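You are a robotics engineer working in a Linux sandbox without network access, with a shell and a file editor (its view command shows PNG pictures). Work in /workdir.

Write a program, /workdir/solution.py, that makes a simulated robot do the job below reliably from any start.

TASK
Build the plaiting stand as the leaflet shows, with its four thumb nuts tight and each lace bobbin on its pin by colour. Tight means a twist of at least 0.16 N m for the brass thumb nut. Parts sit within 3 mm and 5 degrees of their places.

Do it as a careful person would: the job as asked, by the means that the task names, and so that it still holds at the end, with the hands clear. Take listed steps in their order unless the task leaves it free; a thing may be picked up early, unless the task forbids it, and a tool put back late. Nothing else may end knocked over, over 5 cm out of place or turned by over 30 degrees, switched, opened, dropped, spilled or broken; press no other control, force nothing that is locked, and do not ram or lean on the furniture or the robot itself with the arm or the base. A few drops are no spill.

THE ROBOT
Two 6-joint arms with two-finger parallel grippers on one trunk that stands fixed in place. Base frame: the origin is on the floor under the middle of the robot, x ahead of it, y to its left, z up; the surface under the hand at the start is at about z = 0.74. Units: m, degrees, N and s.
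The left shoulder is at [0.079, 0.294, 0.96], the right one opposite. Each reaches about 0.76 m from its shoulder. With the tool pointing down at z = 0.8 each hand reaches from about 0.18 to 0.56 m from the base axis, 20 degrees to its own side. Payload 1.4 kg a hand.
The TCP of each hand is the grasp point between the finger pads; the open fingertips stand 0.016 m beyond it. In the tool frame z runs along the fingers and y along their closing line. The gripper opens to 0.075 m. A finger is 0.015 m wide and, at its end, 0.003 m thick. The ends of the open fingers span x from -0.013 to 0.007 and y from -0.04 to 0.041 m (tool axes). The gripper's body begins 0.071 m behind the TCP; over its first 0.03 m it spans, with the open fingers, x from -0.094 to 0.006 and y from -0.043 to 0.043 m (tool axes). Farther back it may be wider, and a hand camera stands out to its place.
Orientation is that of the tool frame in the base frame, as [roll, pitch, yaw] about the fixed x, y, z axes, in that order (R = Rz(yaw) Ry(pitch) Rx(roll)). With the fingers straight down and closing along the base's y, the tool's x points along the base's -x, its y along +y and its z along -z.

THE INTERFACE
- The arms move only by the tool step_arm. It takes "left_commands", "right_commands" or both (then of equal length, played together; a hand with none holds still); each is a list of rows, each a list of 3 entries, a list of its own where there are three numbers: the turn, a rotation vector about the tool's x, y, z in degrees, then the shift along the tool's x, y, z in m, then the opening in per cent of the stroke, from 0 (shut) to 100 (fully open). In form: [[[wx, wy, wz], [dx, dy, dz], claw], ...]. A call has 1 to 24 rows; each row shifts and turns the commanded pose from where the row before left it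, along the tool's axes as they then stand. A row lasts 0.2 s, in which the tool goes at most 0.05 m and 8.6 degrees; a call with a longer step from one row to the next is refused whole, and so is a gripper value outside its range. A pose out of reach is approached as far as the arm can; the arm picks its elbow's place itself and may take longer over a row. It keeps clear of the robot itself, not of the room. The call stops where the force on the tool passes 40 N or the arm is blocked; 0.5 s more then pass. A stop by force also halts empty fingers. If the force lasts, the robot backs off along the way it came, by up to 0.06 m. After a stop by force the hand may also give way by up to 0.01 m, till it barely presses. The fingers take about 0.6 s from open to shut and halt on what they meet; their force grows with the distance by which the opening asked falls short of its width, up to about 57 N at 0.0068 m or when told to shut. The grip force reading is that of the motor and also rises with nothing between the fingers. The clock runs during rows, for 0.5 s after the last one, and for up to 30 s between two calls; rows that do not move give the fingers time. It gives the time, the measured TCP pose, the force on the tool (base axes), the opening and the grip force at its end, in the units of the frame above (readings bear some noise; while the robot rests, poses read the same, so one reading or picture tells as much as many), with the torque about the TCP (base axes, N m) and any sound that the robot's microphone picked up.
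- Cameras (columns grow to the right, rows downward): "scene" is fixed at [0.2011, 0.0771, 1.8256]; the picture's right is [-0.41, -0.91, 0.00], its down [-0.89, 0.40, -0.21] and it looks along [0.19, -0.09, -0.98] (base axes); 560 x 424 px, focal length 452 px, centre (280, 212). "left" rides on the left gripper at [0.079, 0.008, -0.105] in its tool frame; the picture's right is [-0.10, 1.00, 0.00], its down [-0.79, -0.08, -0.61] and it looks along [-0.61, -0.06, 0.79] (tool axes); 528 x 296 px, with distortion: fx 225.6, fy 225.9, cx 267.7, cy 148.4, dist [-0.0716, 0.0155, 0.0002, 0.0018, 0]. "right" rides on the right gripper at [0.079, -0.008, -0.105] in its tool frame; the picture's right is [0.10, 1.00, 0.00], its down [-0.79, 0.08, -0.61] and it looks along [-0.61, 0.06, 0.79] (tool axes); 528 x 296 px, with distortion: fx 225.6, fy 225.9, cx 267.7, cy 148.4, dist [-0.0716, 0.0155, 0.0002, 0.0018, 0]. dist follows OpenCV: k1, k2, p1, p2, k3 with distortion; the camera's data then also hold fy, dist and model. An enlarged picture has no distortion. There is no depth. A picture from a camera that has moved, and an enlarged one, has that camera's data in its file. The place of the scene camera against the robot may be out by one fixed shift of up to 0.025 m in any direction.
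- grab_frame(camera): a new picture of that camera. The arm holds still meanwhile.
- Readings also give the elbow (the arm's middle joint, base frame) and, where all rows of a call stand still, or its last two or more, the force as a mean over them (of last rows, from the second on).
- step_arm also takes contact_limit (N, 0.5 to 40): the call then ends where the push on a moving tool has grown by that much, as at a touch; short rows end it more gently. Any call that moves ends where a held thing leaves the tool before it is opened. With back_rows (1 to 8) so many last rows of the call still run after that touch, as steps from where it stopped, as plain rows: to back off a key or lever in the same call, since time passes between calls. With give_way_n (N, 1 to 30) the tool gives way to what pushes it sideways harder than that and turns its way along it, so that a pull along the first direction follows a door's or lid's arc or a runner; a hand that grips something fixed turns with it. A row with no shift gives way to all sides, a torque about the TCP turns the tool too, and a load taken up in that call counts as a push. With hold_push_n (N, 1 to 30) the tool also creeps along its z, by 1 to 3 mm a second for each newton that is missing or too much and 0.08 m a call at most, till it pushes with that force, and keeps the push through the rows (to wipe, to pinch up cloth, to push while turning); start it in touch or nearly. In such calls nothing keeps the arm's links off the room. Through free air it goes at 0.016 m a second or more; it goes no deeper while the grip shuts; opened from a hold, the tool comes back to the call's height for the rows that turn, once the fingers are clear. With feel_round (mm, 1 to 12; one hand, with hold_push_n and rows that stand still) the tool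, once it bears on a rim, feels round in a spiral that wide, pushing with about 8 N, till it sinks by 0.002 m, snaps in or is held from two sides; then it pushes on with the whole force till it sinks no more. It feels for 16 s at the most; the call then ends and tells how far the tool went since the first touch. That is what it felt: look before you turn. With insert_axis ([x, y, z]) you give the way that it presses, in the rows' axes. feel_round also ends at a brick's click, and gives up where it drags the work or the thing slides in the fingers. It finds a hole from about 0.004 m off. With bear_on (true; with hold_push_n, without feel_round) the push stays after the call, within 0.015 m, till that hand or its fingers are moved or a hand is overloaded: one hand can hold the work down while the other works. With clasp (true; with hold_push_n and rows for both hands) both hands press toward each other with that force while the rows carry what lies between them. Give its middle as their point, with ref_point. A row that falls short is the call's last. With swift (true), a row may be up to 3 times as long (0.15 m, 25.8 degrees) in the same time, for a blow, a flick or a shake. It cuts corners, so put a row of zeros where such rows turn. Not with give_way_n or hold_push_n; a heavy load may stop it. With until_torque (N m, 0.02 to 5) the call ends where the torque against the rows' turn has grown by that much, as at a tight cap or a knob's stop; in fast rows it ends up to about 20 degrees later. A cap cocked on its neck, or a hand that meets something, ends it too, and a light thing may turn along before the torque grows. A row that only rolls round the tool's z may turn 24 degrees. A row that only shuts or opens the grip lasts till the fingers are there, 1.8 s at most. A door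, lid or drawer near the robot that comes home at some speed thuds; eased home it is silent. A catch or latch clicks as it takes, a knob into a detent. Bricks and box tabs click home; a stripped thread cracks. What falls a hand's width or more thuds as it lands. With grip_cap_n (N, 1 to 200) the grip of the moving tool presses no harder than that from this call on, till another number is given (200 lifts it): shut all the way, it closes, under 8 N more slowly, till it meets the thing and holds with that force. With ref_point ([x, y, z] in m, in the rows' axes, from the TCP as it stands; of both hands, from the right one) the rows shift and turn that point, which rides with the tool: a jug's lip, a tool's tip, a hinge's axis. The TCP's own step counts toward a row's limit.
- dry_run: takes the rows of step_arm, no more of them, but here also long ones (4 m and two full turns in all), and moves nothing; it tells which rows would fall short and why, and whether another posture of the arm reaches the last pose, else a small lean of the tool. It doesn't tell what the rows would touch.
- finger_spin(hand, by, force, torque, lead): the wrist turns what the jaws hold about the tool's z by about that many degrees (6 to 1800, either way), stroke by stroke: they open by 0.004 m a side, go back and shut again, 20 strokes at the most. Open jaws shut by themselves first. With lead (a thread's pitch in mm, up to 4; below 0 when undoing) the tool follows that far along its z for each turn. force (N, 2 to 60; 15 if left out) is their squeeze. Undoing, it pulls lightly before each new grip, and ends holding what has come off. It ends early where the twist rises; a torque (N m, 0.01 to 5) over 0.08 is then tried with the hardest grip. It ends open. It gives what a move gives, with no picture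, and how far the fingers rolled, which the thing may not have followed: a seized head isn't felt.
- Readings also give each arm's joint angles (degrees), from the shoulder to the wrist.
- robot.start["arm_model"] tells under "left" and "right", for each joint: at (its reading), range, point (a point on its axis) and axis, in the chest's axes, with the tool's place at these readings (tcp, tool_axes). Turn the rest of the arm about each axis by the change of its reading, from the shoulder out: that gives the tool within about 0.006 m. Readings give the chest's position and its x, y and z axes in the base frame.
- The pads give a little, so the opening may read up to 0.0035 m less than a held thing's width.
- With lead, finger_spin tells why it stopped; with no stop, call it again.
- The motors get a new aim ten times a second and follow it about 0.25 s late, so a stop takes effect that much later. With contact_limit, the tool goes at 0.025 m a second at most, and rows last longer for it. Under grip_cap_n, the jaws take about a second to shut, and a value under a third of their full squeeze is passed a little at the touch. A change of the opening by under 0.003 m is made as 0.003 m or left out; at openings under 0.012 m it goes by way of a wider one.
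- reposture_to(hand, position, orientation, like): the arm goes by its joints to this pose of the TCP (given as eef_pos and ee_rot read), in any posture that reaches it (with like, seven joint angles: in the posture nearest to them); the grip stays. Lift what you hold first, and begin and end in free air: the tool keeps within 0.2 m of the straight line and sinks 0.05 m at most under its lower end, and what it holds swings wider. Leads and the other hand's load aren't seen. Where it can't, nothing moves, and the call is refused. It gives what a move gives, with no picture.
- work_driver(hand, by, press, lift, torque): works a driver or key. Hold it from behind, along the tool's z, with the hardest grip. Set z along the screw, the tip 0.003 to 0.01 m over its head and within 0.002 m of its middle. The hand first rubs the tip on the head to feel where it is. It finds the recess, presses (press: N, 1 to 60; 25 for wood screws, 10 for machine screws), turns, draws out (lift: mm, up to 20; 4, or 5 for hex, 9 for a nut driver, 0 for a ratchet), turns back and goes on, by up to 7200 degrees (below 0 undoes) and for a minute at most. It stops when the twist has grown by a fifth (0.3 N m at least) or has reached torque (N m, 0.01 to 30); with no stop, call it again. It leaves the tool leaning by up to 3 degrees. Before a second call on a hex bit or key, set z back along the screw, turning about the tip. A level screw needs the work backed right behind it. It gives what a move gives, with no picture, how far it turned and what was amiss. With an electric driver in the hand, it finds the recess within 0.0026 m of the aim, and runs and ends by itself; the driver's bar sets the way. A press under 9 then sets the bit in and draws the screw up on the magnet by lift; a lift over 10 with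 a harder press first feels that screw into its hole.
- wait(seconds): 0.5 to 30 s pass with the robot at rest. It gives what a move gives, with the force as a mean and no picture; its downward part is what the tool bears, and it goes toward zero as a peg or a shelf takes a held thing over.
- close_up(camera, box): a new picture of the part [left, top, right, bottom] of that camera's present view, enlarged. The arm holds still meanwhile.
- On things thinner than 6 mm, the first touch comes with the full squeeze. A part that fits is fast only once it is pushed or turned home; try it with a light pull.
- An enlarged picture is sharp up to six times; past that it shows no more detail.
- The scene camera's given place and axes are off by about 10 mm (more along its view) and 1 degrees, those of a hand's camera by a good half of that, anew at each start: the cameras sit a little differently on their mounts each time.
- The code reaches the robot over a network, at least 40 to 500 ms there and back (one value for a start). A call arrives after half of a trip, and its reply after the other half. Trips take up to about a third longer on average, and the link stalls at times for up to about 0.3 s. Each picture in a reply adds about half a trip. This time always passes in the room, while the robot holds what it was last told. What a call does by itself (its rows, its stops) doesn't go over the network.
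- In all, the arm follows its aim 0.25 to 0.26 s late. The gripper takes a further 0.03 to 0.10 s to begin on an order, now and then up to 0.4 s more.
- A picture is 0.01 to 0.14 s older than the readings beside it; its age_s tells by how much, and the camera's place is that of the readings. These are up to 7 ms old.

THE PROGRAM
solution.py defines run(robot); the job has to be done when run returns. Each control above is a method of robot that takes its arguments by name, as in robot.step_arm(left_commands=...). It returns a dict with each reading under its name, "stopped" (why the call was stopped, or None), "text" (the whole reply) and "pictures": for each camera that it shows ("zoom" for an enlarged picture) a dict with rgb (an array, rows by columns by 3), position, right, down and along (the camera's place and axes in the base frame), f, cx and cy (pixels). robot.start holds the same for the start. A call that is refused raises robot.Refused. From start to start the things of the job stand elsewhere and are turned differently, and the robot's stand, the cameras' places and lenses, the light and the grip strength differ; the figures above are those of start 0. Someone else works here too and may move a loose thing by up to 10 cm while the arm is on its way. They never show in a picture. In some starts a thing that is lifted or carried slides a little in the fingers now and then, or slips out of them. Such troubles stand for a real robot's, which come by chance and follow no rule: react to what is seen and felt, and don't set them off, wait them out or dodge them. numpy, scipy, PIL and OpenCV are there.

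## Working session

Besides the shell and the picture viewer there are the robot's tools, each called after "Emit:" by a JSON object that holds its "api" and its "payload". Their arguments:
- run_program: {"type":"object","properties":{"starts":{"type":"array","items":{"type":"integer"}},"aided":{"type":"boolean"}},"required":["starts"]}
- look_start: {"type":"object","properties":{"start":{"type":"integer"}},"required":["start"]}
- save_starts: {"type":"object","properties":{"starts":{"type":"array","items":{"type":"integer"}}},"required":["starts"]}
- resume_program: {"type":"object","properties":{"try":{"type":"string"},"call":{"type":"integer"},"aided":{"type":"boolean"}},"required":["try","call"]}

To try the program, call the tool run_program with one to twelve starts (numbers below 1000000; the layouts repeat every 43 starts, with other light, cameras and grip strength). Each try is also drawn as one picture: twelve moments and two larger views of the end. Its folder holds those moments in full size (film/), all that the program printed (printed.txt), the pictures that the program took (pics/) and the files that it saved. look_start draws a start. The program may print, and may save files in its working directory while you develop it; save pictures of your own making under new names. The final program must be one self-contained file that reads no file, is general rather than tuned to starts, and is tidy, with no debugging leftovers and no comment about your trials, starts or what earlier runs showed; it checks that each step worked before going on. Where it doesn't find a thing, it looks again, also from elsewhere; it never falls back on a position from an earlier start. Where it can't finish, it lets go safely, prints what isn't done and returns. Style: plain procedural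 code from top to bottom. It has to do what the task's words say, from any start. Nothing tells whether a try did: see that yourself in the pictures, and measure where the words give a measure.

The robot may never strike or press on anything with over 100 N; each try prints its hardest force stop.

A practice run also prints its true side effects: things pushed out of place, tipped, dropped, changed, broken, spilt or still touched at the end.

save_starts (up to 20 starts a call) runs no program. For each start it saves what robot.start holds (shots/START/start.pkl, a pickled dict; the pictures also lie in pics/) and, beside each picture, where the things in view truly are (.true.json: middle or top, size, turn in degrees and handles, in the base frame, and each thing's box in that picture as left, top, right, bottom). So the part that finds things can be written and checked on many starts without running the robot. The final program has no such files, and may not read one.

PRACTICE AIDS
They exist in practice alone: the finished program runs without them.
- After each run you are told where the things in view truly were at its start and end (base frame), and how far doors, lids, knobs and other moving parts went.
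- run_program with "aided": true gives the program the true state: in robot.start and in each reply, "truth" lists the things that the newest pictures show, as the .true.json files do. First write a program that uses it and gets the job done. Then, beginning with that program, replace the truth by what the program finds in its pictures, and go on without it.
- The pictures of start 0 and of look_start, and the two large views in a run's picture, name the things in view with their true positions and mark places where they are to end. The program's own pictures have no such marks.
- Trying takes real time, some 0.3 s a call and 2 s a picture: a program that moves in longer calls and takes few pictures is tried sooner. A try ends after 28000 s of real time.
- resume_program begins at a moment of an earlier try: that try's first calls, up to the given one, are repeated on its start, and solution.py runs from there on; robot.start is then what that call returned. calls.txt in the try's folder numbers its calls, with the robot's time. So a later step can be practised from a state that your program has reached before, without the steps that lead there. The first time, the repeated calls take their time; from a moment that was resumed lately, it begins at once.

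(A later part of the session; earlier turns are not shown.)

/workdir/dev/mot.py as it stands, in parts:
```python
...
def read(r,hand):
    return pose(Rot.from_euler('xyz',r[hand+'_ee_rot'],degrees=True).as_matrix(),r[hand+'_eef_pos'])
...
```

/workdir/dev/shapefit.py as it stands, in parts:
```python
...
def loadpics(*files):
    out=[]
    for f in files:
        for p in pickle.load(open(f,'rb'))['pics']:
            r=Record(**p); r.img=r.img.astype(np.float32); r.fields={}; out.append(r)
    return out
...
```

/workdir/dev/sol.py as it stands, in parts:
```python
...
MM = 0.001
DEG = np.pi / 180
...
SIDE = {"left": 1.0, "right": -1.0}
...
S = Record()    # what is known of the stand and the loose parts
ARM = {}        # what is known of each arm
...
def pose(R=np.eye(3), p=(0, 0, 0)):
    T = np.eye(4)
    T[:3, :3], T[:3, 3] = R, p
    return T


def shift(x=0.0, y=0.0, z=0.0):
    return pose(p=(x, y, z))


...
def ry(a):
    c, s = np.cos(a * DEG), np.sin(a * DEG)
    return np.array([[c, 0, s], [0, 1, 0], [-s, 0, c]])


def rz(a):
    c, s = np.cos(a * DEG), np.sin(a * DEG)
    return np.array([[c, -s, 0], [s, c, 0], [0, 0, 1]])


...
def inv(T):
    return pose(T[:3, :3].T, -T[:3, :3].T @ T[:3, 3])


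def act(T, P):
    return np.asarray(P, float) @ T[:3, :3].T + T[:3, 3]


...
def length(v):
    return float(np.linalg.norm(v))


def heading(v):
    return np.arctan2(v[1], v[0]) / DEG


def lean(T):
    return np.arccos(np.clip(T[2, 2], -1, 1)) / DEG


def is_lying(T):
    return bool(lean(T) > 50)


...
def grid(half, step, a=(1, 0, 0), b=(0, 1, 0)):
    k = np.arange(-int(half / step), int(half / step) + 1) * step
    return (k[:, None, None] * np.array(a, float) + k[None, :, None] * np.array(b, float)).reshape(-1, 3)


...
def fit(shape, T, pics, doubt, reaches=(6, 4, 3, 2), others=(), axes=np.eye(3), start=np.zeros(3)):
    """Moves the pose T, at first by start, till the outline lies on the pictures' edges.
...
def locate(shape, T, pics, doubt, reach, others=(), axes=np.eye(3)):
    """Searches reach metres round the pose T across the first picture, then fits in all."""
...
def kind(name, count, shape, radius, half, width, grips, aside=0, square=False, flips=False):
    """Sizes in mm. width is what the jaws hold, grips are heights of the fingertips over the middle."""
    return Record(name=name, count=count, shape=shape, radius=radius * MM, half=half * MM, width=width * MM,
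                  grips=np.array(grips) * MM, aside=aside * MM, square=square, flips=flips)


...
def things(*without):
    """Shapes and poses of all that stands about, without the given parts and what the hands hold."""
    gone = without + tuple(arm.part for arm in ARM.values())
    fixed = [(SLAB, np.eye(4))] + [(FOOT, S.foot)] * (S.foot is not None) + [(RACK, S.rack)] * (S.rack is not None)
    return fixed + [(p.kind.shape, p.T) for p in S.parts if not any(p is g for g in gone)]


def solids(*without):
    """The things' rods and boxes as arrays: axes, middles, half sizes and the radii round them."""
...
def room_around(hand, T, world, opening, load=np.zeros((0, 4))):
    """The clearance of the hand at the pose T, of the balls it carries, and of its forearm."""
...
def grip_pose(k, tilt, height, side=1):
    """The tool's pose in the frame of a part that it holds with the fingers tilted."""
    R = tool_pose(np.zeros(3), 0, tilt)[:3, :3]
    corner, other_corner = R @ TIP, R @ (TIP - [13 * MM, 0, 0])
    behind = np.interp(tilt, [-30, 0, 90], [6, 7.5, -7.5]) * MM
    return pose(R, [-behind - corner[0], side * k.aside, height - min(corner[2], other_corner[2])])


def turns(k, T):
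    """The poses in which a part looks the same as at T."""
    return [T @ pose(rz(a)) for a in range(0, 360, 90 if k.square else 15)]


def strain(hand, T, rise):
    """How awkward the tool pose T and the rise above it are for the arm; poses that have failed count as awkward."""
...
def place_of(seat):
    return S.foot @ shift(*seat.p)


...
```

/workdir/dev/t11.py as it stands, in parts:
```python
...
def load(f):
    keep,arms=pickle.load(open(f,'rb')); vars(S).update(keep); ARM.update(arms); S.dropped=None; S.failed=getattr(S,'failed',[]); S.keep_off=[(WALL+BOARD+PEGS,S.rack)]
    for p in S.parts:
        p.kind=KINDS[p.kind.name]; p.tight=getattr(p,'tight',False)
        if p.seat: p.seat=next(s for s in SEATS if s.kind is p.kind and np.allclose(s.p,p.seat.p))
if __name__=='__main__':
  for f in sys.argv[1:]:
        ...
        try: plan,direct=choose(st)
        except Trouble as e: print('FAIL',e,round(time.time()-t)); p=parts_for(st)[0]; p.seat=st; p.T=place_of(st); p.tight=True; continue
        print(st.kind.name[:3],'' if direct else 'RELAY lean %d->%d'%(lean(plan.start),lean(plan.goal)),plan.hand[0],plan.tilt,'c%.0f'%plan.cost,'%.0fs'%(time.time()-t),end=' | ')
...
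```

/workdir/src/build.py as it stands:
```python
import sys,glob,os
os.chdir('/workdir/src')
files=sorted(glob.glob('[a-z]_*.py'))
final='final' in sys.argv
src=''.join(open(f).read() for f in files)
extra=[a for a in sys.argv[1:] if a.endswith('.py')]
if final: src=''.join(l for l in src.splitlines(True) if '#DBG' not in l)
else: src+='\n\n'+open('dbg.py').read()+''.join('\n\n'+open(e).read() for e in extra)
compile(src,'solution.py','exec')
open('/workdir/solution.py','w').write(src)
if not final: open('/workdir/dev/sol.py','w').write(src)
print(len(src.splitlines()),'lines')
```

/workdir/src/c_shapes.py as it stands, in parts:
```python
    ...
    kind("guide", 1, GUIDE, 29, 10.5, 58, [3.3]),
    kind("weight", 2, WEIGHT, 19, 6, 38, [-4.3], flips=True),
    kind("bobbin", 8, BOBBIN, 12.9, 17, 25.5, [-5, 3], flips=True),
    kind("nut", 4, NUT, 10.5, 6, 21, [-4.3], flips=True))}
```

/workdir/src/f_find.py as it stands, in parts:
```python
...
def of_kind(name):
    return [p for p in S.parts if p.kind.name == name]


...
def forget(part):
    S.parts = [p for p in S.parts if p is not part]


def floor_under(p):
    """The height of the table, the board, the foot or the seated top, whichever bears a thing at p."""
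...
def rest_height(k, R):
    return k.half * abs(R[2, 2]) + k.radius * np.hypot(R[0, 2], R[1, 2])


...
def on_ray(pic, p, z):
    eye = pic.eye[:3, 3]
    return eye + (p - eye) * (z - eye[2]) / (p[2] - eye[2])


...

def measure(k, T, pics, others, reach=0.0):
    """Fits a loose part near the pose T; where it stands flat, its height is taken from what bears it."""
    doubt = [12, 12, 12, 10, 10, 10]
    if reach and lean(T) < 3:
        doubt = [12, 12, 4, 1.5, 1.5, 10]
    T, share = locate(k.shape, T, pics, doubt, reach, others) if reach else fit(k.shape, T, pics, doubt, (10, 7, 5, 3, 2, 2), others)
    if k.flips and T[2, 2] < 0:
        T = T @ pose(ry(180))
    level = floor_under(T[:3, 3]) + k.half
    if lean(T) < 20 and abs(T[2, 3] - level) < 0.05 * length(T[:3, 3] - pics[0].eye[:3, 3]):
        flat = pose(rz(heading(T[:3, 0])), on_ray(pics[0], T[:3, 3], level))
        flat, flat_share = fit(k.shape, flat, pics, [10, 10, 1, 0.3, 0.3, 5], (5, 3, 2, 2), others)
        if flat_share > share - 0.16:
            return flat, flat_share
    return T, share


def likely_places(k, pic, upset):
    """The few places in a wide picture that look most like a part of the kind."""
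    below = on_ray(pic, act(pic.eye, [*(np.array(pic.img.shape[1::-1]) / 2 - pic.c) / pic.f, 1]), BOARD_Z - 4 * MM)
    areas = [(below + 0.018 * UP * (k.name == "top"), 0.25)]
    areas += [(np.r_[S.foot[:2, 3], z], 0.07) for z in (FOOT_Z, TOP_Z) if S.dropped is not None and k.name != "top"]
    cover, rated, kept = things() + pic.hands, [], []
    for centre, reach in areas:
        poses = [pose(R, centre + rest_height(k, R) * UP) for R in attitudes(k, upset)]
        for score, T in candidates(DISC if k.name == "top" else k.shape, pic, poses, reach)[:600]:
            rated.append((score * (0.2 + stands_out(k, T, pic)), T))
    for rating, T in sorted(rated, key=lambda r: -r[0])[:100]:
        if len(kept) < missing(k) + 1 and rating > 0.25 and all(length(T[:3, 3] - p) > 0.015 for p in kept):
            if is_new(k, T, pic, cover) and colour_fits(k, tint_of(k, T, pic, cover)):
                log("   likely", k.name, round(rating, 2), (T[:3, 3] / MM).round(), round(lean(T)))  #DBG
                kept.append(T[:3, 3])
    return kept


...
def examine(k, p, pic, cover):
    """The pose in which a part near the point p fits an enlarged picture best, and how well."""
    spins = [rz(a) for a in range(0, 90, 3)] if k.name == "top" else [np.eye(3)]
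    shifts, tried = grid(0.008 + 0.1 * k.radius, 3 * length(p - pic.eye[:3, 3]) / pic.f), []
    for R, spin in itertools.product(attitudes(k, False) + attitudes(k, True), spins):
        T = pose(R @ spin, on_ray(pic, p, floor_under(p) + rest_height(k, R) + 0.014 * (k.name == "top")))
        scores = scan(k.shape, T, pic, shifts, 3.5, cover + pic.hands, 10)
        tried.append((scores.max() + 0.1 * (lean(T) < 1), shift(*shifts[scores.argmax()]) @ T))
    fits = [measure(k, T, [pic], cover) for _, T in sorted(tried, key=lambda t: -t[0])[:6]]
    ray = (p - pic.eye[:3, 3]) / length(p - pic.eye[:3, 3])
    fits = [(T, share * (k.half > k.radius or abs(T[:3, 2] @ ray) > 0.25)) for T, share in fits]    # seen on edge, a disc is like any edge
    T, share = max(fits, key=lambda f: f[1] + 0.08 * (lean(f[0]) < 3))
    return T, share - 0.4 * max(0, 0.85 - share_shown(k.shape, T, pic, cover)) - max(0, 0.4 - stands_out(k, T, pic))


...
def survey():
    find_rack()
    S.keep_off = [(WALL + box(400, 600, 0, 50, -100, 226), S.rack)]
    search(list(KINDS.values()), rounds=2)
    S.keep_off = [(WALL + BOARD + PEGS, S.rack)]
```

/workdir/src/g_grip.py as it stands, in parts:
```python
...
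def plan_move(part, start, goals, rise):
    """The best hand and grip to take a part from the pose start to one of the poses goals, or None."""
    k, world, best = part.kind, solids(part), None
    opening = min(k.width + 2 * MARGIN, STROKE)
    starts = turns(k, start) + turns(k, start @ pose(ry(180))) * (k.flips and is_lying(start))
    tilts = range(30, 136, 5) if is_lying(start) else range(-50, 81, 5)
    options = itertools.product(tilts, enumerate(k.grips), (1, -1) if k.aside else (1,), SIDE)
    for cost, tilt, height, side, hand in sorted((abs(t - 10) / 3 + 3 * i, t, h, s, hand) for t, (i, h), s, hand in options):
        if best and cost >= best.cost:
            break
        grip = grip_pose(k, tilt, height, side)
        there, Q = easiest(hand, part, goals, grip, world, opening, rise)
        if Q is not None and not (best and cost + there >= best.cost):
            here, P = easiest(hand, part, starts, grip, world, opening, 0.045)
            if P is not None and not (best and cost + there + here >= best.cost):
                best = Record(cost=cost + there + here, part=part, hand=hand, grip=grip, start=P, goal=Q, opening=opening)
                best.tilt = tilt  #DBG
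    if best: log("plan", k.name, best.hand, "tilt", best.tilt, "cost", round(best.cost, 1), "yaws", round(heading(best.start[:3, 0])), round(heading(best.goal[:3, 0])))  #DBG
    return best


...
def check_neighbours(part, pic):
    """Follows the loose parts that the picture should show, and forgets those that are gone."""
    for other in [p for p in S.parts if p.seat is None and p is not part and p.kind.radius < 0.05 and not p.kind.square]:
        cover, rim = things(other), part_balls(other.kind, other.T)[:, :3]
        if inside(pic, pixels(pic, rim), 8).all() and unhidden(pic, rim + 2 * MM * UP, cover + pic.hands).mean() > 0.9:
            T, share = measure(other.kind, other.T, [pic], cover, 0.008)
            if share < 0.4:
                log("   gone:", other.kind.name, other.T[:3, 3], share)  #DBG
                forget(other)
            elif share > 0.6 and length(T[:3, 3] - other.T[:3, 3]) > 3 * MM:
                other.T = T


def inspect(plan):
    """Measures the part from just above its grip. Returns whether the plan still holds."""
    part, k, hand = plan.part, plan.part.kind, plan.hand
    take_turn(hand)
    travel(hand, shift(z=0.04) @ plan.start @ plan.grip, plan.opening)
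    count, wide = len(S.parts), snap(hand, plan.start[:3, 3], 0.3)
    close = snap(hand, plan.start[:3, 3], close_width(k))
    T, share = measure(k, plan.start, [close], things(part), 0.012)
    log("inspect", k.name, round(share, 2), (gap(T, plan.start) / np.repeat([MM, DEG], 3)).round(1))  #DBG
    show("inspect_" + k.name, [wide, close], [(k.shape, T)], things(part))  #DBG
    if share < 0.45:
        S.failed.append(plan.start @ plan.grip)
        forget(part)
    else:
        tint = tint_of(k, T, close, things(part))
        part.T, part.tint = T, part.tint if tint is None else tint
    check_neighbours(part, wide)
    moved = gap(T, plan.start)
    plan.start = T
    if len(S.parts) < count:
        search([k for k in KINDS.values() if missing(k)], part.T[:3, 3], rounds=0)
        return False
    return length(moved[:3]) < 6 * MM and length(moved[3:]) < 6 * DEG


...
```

```bash
cd /workdir/src && python3 - <<'EOF'
def sub(f,a,b):
    s=open(f).read(); assert s.count(a)==1,(f,a,s.count(a)); open(f,'w').write(s.replace(a,b))
s=open('f_find.py').read()
i=s.index('def measure('); j=s.index('def likely_places(')
s=s[:i]+'''def measure(k, T, pic, others, reach=0.0):
    """Fits a loose part near the pose T; where that agrees with the picture, its height is taken from what bears it."""
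    doubt = [12, 12, 4, 1.5, 1.5, 10] if reach and lean(T) < 3 else [12, 12, 12, 10, 10, 10]
    if reach:
        T, share = locate(k.shape, T, [pic], doubt, reach, others)
    else:
        T, share = fit(k.shape, T, [pic], doubt, (10, 7, 5, 3, 2, 2), others)
    if k.flips and T[2, 2] < 0:
        T = T @ pose(ry(180))
    for R, slope in [(rz(heading(T[:3, 0])), 0.3)] * bool(lean(T) < 20) + [(T[:3, :3], 3)]:
        levels = [floor_under(T[:3, 3] + d) + rest_height(k, R) for d in grid(0.016, 0.016)]
        level = min(levels, key=lambda z: abs(z - T[2, 3]))
        if abs(level - T[2, 3]) < 0.04 * length(T[:3, 3] - pic.eye[:3, 3]):
            rested = pose(R, on_ray(pic, T[:3, 3], level))
            rested, rested_share = fit(k.shape, rested, [pic], [10, 10, 0.5, slope, slope, 5], (5, 3, 2, 2), others)
            if rested_share > share - 0.16:
                return rested, rested_share
    return T, share


'''+s[j:]
open('f_find.py','w').write(s)
sub('f_find.py','measure(k, T, [pic], cover) for','measure(k, T, pic, cover) for')
sub('g_grip.py','measure(other.kind, other.T, [pic], cover','measure(other.kind, other.T, pic, cover')
sub('g_grip.py','measure(k, plan.start, [close], things','measure(k, plan.start, close, things')
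EOF
python3 build.py; cd ../dev; cat > t19.py <<'EOF'
from t11 import *
from shapefit import loadpics
import glob
for s in sys.argv[1:]:
    load(glob.glob(f'../runs/035_start{s}/ck/*survey.pkl')[0]); print('START',s)
    seen=[(f,pickle.load(open(f,'rb'))['items'][0][1]) for f in sorted(glob.glob(f'../runs/035_start{s}/dbg/*seen*.pkl'))]
    for p in list(S.parts):
        if p.kind.name=='leg': continue
        f,T=min(seen,key=lambda x:length(x[1][:3,3]-p.T[:3,3])); pic=loadpics(f)[0]
        T,sh=examine(p.kind,T[:3,3],pic,things(p)); print(p.kind.name[:3],round(sh,2),(T[:3,3]/MM).round().astype(int).tolist(),round(lean(T)),end=' | '); p.T=T
        if sh<.6: forget(p)
    print(); pickle.dump(({k:v for k,v in vars(S).items() if k not in ('robot','pics')},ARM),open(f'/workdir/dev/state{s}.pkl','wb'))
EOF
export OMP_NUM_THREADS=1 OPENBLAS_NUM_THREADS=1; (python3 t19.py 2 11 > /tmp/o1 2>&1 & python3 t19.py 19 6 > /tmp/o2 2>&1; wait); cat /tmp/o1 /tmp/o2
sed -i "s/p=parts_for(st)\[0\]; p.seat=st/p=(parts_for(st) or [Record(kind=st.kind)])[0]; S.parts+=[p]*(not hasattr(p,'T')); p.seat=st/; s/^if __name__=='__main__':/sol.search=lambda *a,**k: None\nif __name__=='__main__':/" t11.py
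(timeout 500 python3 t11.py state{2,11}.pkl > /tmp/o1 2>&1 & timeout 500 python3 t11.py state{19,6}.pkl > /tmp/o2 2>&1; wait); cat /tmp/o1; echo; cat /tmp/o2
```

```text
1844 lines
START 2
bob 0.76 [402, -96, 771] 0 | bob 0.77 [434, -34, 771] 0 | bob 0.82 [386, -188, 771] 0 | bob 0.75 [458, -193, 771] 0 | bob 0.8 [481, -116, 771] 0 | wei 0.85 [216, -66, 758] 46 | wei 0.8 [230, 4, 760] 2 | bob 0.81 [364, -31, 771] 0 | bob 0.77 [385, 18, 771] 0 | bob 0.83 [439, 24, 771] 0 | gui 0.8 [266, 161, 764] 0 | nut 0.86 [332, 298, 760] 0 | top 0.85 [467, 393, 774] 1 | nut 0.86 [334, 455, 760] 0 | nut 0.85 [235, 350, 760] 0 | nut 0.83 [356, 411, 760] 0 | 
START 11
bob 0.78 [386, -286, 767] 1 | bob 0.71 [351, -363, 771] 0 | bob 0.8 [367, -235, 767] 1 | wei 0.87 [249, -222, 756] 1 | bob 0.76 [315, -285, 767] 1 | bob 0.87 [315, -228, 766] 1 | bob 0.82 [425, -433, 749] 89 | bob 0.71 [332, -175, 771] 0 | bob 0.72 [386, -171, 771] 0 | gui 0.75 [209, -91, 766] 18 | nut 0.78 [278, 101, 760] 0 | top 0.75 [412, 196, 773] 0 | wei 0.72 [212, 117, 760] 0 | nut 0.79 [277, 204, 760] 0 | nut 0.77 [276, 152, 760] 0 | nut 0.83 [300, 285, 760] 0 | 
START 19
bob 0.84 [476, -191, 767] 1 | bob 0.83 [442, -131, 767] 1 | bob 0.74 [413, -274, 771] 0 | bob 0.87 [372, -133, 765] 1 | bob 0.85 [441, -75, 764] 1 | bob 0.86 [371, -76, 765] 1 | wei 0.76 [259, 91, 760] 1 | bob 0.65 [372, -190, 771] 0 | nut 0.69 [246, 165, 760] 0 | nut 0.82 [340, 212, 760] 0 | top 0.77 [463, 293, 772] 0 | gui 0.89 [329, 435, 759] 25 | wei 0.73 [260, 222, 760] 0 | nut 0.82 [327, 352, 760] 0 | nut 0.76 [339, 287, 760] 0 | bob 0.69 [484, -346, 753] 88 | 
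START 6
bob 0.9 [485, -86, 766] 1 | bob 0.86 [415, -85, 766] 1 | bob 0.89 [487, -29, 765] 1 | bob 0.86 [525, -180, 767] 1 | bob 0.61 [530, -224, 753] 89 | nut 0.31 [380, 78, 760] 0 | wei 0.75 [308, 62, 760] 2 | bob 0.76 [414, -29, 771] 0 | bob 0.74 [484, 26, 771] 0 | bob 0.73 [438, 25, 771] 0 | nut 0.43 [528, -258, 752] 43 | gui 0.76 [303, 247, 764] 0 | nut 0.84 [385, 302, 760] 0 | top 0.83 [520, 394, 773] 1 | wei 0.78 [322, 401, 760] 0 | nut 0.84 [300, 342, 760] 0 | 
state2.pkl
wei  l 10 c4 1s | FAIL no way is open to take a weight 16
leg  l 25 c18 8s | leg  l 35 c21 6s | leg  r 30 c20 4s | leg  l 45 c27 3s | top  l 10 c4 0s | nut  l 10 c1 1s | strokes l 15 120 | nut  l 10 c0 0s | strokes l 15 120 | nut  l 10 c1 1s | strokes l 15 120 | nut  l 5 c7 0s | strokes l 15 120 | gui  l 10 c15 4s | bob  l 20 c5 2s | bob  l 40 c15 1s | bob  l 30 c11 7s | bob  l 10 c3 1s | bob  l 10 c13 7s | bob  l 15 c5 1s | bob  l 10 c1 2s | bob  l 35 c11 2s | state11.pkl
wei  l -20 c18 8s | FAIL no way is open to take a weight 26
leg  r 10 c7 3s | leg  r 10 c7 2s | leg  r 10 c8 3s | leg  r 10 c8 1s | top  l 10 c5 0s | nut  r 15 c2 1s | strokes r 15 120 | nut  r 10 c1 1s | strokes r 15 120 | nut  l 10 c0 0s | strokes r 15 120 | nut  l 15 c6 1s | strokes r 15 120 | gui RELAY lean 18->0 r -30 c30 38s | gui  r 10 c14 4s | bob  r 20 c9 1s | bob RELAY lean 89->24 r 80 c33 45s | bob  r 20 c5 0s | bob  r 20 c5 1s | bob  r 10 c1 6s | bob  r 15 c3 0s | bob  r 10 c1 0s | bob  r 0 c10 5s | bob  r 10 c1 0s | 
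state19.pkl
wei  l 10 c6 2s | wei  l 10 c4 0s | leg  r 25 c16 5s | leg  r 40 c24 7s | leg  r 15 c12 4s | leg  r 25 c20 3s | top  l 10 c4 0s | nut  l 20 c4 2s | strokes l 25 120 | nut  l 15 c5 1s | strokes l 15 120 | nut  r 20 c4 1s | strokes l 15 120 | nut  l 10 c3 0s | strokes l 15 120 | gui  l 15 c18 4s | bob  l 30 c9 0s | bob  r 25 c7 10s | bob RELAY lean 88->0 r 50 c23 14s | bob  l 25 c9 1s | bob  r 35 c21 13s | bob  l 30 c9 2s | bob  r 15 c5 2s | bob  l 30 c10 2s | bob  r 25 c7 1s | state6.pkl
wei  l 10 c2 1s | wei  l 10 c1 0s | leg  l 35 c22 9s | leg  l 45 c24 5s | leg  r 35 c21 4s | leg  l 55 c31 3s | top  l 10 c3 0s | nut  l 15 c3 0s | strokes l 15 120 | nut  l 10 c1 0s | strokes l 15 120 | FAIL a nut is not to be found 0
FAIL a nut is not to be found 0
gui  l 10 c12 2s | bob  l 20 c13 2s | bob RELAY lean 90->0 r 60 c34 7s | bob  l 20 c5 0s | bob  l 20 c7 2s | bob  l 15 c5 4s | bob  l 30 c10 1s | bob  r 55 c18 3s | bob  l 15 c5 2s | bob  l 20 c5 1s | 
```

```bash
cd /workdir/src && python3 - <<'EOF'
def sub(f,a,b):
    s=open(f).read(); assert s.count(a)==1,(f,a,s.count(a)); open(f,'w').write(s.replace(a,b))
sub('f_find.py','''            if rested_share > share - 0.16:
                return rested, rested_share
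''','''            if rested_share > share - 0.16 or rested[:3, 2] @ T[:3, 2] > np.cos(6 * DEG):
                return rested, max(share, rested_share)
''')
EOF
python3 build.py; cd ../dev; export OMP_NUM_THREADS=1 OPENBLAS_NUM_THREADS=1; (python3 t19.py 2 11 > /tmp/o1 2>&1 & python3 t19.py 19 6 > /tmp/o2 2>&1; wait); cat /tmp/o1 /tmp/o2 | tr '|' '\n' | grep -v ' 0 $' | tr '\n' '|'
cat > t20.py <<'EOF'
from t11 import *
load('state2.pkl'); p=[p for p in of_kind('weight') if lean(p.T)>20][0]; k=p.kind; print(p.T, act(inv(S.rack),p.T[:3,3]))
world=solids(p)
for h in (-4.3,-1,1):
  for hand in SIDE:
    rows=[]
    for tilt in range(-50,81,5):
        grip=grip_pose(k,tilt,h*MM)
        for P in turns(k,p.T):
            T=P@grip; c=strain(hand,T,.045)
            if c<1e9: rows.append((round(min(room_around(hand,shift(z=z)@T,world,.048) for z in (0,))/MM,1),round(min(room_around(hand,shift(z=z)@T,world,.048) for z in (.005,.02))/MM,1),tilt,round(c),(T[:3,2]).round(2).tolist()))
    print(h,hand,sorted(rows,reverse=True)[:3])
EOF
python3 t20.py
```

```text
1844 lines
START 2| wei 0.88 [216, -66, 758] 46 | |START 11| bob 0.82 [420, -432, 753] 89 | |START 19| gui 0.89 [327, 434, 762] 25 | bob 0.8 [484, -346, 753] 88 | |START 6| bob 0.75 [530, -224, 753] 89 | nut 0.47 [528, -258, 752] 43 | |[[-0.699  -0.0165 -0.7149  0.2159]
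 [ 0.002  -0.9998  0.0211 -0.0656]
 [-0.7151  0.0133  0.6989  0.7577]
 [ 0.      0.      0.      1.    ]] [-0.3072 -0.0062  0.0037]
-4.3 left [(-8.0, -16.4, 80, 16, [-0.48, -0.49, -0.72]), (-10.4, -18.3, 80, 12, [-0.37, -0.7, -0.61]), (-13.0, -20.7, 75, 12, [-0.41, -0.49, -0.77])]
-4.3 right [(-14.7, -23.8, 80, 27, [-0.21, 0.85, -0.48]), (-18.7, -24.2, 75, 29, [-0.14, 0.83, -0.54]), (-21.1, -16.1, -50, 3, [-0.08, -0.01, -1.0])]
-1 left [(-10.4, -18.7, 80, 15, [-0.48, -0.49, -0.72]), (-12.8, -20.6, 80, 12, [-0.37, -0.7, -0.61]), (-12.9, -16.0, 75, 21, [-0.47, -0.25, -0.84])]
-1 right [(-17.1, -23.9, 80, 28, [-0.21, 0.85, -0.48]), (-18.8, -13.8, -50, 3, [-0.08, -0.01, -1.0]), (-21.0, -16.0, -50, 4, [-0.05, 0.19, -0.98])]
1 left [(-11.8, -20.2, 80, 15, [-0.48, -0.49, -0.72]), (-14.2, -22.0, 80, 12, [-0.37, -0.7, -0.61]), (-14.3, -17.4, 75, 21, [-0.47, -0.25, -0.84])]
1 right [(-17.4, -12.4, -50, 3, [-0.08, -0.01, -1.0]), (-18.5, -24.9, 80, 29, [-0.21, 0.85, -0.48]), (-19.6, -14.6, -50, 4, [-0.05, 0.19, -0.98])]
```

```bash
cd /workdir/src && python3 - <<'EOF'
def sub(f,a,b):
    s=open(f).read(); assert s.count(a)==1,(f,a,s.count(a)); open(f,'w').write(s.replace(a,b))
sub('g_grip.py','''    tilts = range(30, 136, 5) if is_lying(start) else range(-50, 81, 5)
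    options = itertools.product(tilts, enumerate(k.grips), (1, -1) if k.aside else (1,), SIDE)
    for cost, tilt, height, side, hand in sorted((abs(t - 10) / 3 + 3 * i, t, h, s, hand) for t, (i, h), s, hand in options):
''','''    slope = 5 * round(lean(start) / 5)
    tilts = range(30, 136, 5) if is_lying(start) else range(-50 - slope, 81 + slope, 5)
    options = itertools.product(tilts, enumerate(k.grips), (1, -1) if k.aside else (1,), SIDE)
    for cost, tilt, height, side, hand in sorted((abs(t - 10) / 3 + 4 * i, t, h, s, hand) for t, (i, h), s, hand in options):
''')
sub('c_shapes.py','38, [-4.3], flips','38, [-4.3, -1], flips')
sub('c_shapes.py','21, [-4.3], flips','21, [-4.3, -1], flips')
EOF
python3 build.py; cd ../dev; export OMP_NUM_THREADS=1 OPENBLAS_NUM_THREADS=1; sed -i 's/range(-50,81,5)/range(-95,126,5)/' t20.py; python3 t20.py; (timeout 500 python3 t11.py state2.pkl > /tmp/o1 2>&1 & timeout 500 python3 t11.py state11.pkl > /tmp/o2 2>&1; wait); cat /tmp/o1; echo; cat /tmp/o2
```

```text
1845 lines
[[-0.699  -0.0165 -0.7149  0.2159]
 [ 0.002  -0.9998  0.0211 -0.0656]
 [-0.7151  0.0133  0.6989  0.7577]
 [ 0.      0.      0.      1.    ]] [-0.3072 -0.0062  0.0037]
-4.3 left [(2.9, 6.7, -70, 6, [-0.41, -0.01, -0.91]), (1.4, 6.0, -75, 7, [-0.49, -0.0, -0.87]), (-0.2, 4.8, -80, 13, [-0.56, -0.0, -0.83])]
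-4.3 right [(2.9, 6.7, -70, 4, [-0.41, -0.01, -0.91]), (1.4, 6.0, -75, 5, [-0.49, -0.0, -0.87]), (0.0, 4.5, -70, 6, [-0.39, 0.24, -0.89])]
-1 left [(5.3, 9.8, -70, 6, [-0.41, -0.01, -0.91]), (3.9, 8.8, -75, 7, [-0.49, -0.0, -0.87]), (2.7, 7.3, -80, 13, [-0.56, -0.0, -0.83])]
-1 right [(5.3, 9.8, -70, 4, [-0.41, -0.01, -0.91]), (3.9, 8.8, -75, 5, [-0.49, -0.0, -0.87]), (2.7, 7.3, -80, 5, [-0.56, -0.0, -0.83])]
1 left [(6.1, 10.0, -70, 6, [-0.41, -0.01, -0.91]), (5.7, 10.4, -75, 7, [-0.49, -0.0, -0.87]), (4.5, 9.1, -80, 13, [-0.56, -0.0, -0.83])]
1 right [(6.1, 10.0, -70, 4, [-0.41, -0.01, -0.91]), (5.7, 10.4, -75, 5, [-0.49, -0.0, -0.87]), (4.5, 9.1, -80, 5, [-0.56, -0.0, -0.83])]
state2.pkl
wei  l 10 c3 0s | FAIL no way is open to take a weight 39
leg  l 25 c18 8s | leg  l 35 c21 5s | leg  r 30 c20 4s | leg  l 45 c27 2s | top  l 10 c4 0s | nut  l 10 c1 1s | strokes l 15 120 | nut  l 10 c0 1s | strokes l 15 120 | nut  l 10 c1 1s | strokes l 15 120 | nut  l 5 c7 1s | strokes l 15 120 | gui  l 10 c15 3s | bob  l 20 c5 1s | bob  l 40 c15 1s | bob  l 30 c11 7s | bob  l 10 c3 1s | bob  l 10 c13 6s | bob  l 15 c5 1s | bob  l 10 c1 2s | bob  l 35 c11 2s | 
state11.pkl
wei  r 0 c5 8s | wei  l -20 c18 5s | leg  r 10 c7 2s | leg  r 10 c7 2s | leg  r 10 c8 2s | leg  r 10 c8 1s | top  l 10 c5 0s | nut  r 15 c2 1s | strokes r 15 120 | nut  r 10 c1 2s | strokes r 15 120 | nut  l 10 c0 0s | strokes r 15 120 | nut  l 15 c6 1s | strokes r 15 120 | gui RELAY lean 0->0 r -15 c21 42s | gui  r 10 c14 5s | bob  r 20 c9 1s | bob RELAY lean 88->0 r 55 c27 27s | bob  r 20 c5 0s | bob  r 20 c5 2s | bob  r 10 c1 7s | bob  r 15 c3 0s | bob  r 10 c1 0s | bob  r 0 c10 5s | bob  r 10 c1 0s | 
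```

```bash
cd /workdir/src && cat > exp/no_tighten.py <<'EOF'
def tighten(nut):
    nut.seat.p[2] += nut.seat.rest; nut.T = place_of(nut.seat); nut.tight = True
EOF
python3 build.py exp/no_tighten.py
```

```text
1881 lines
```

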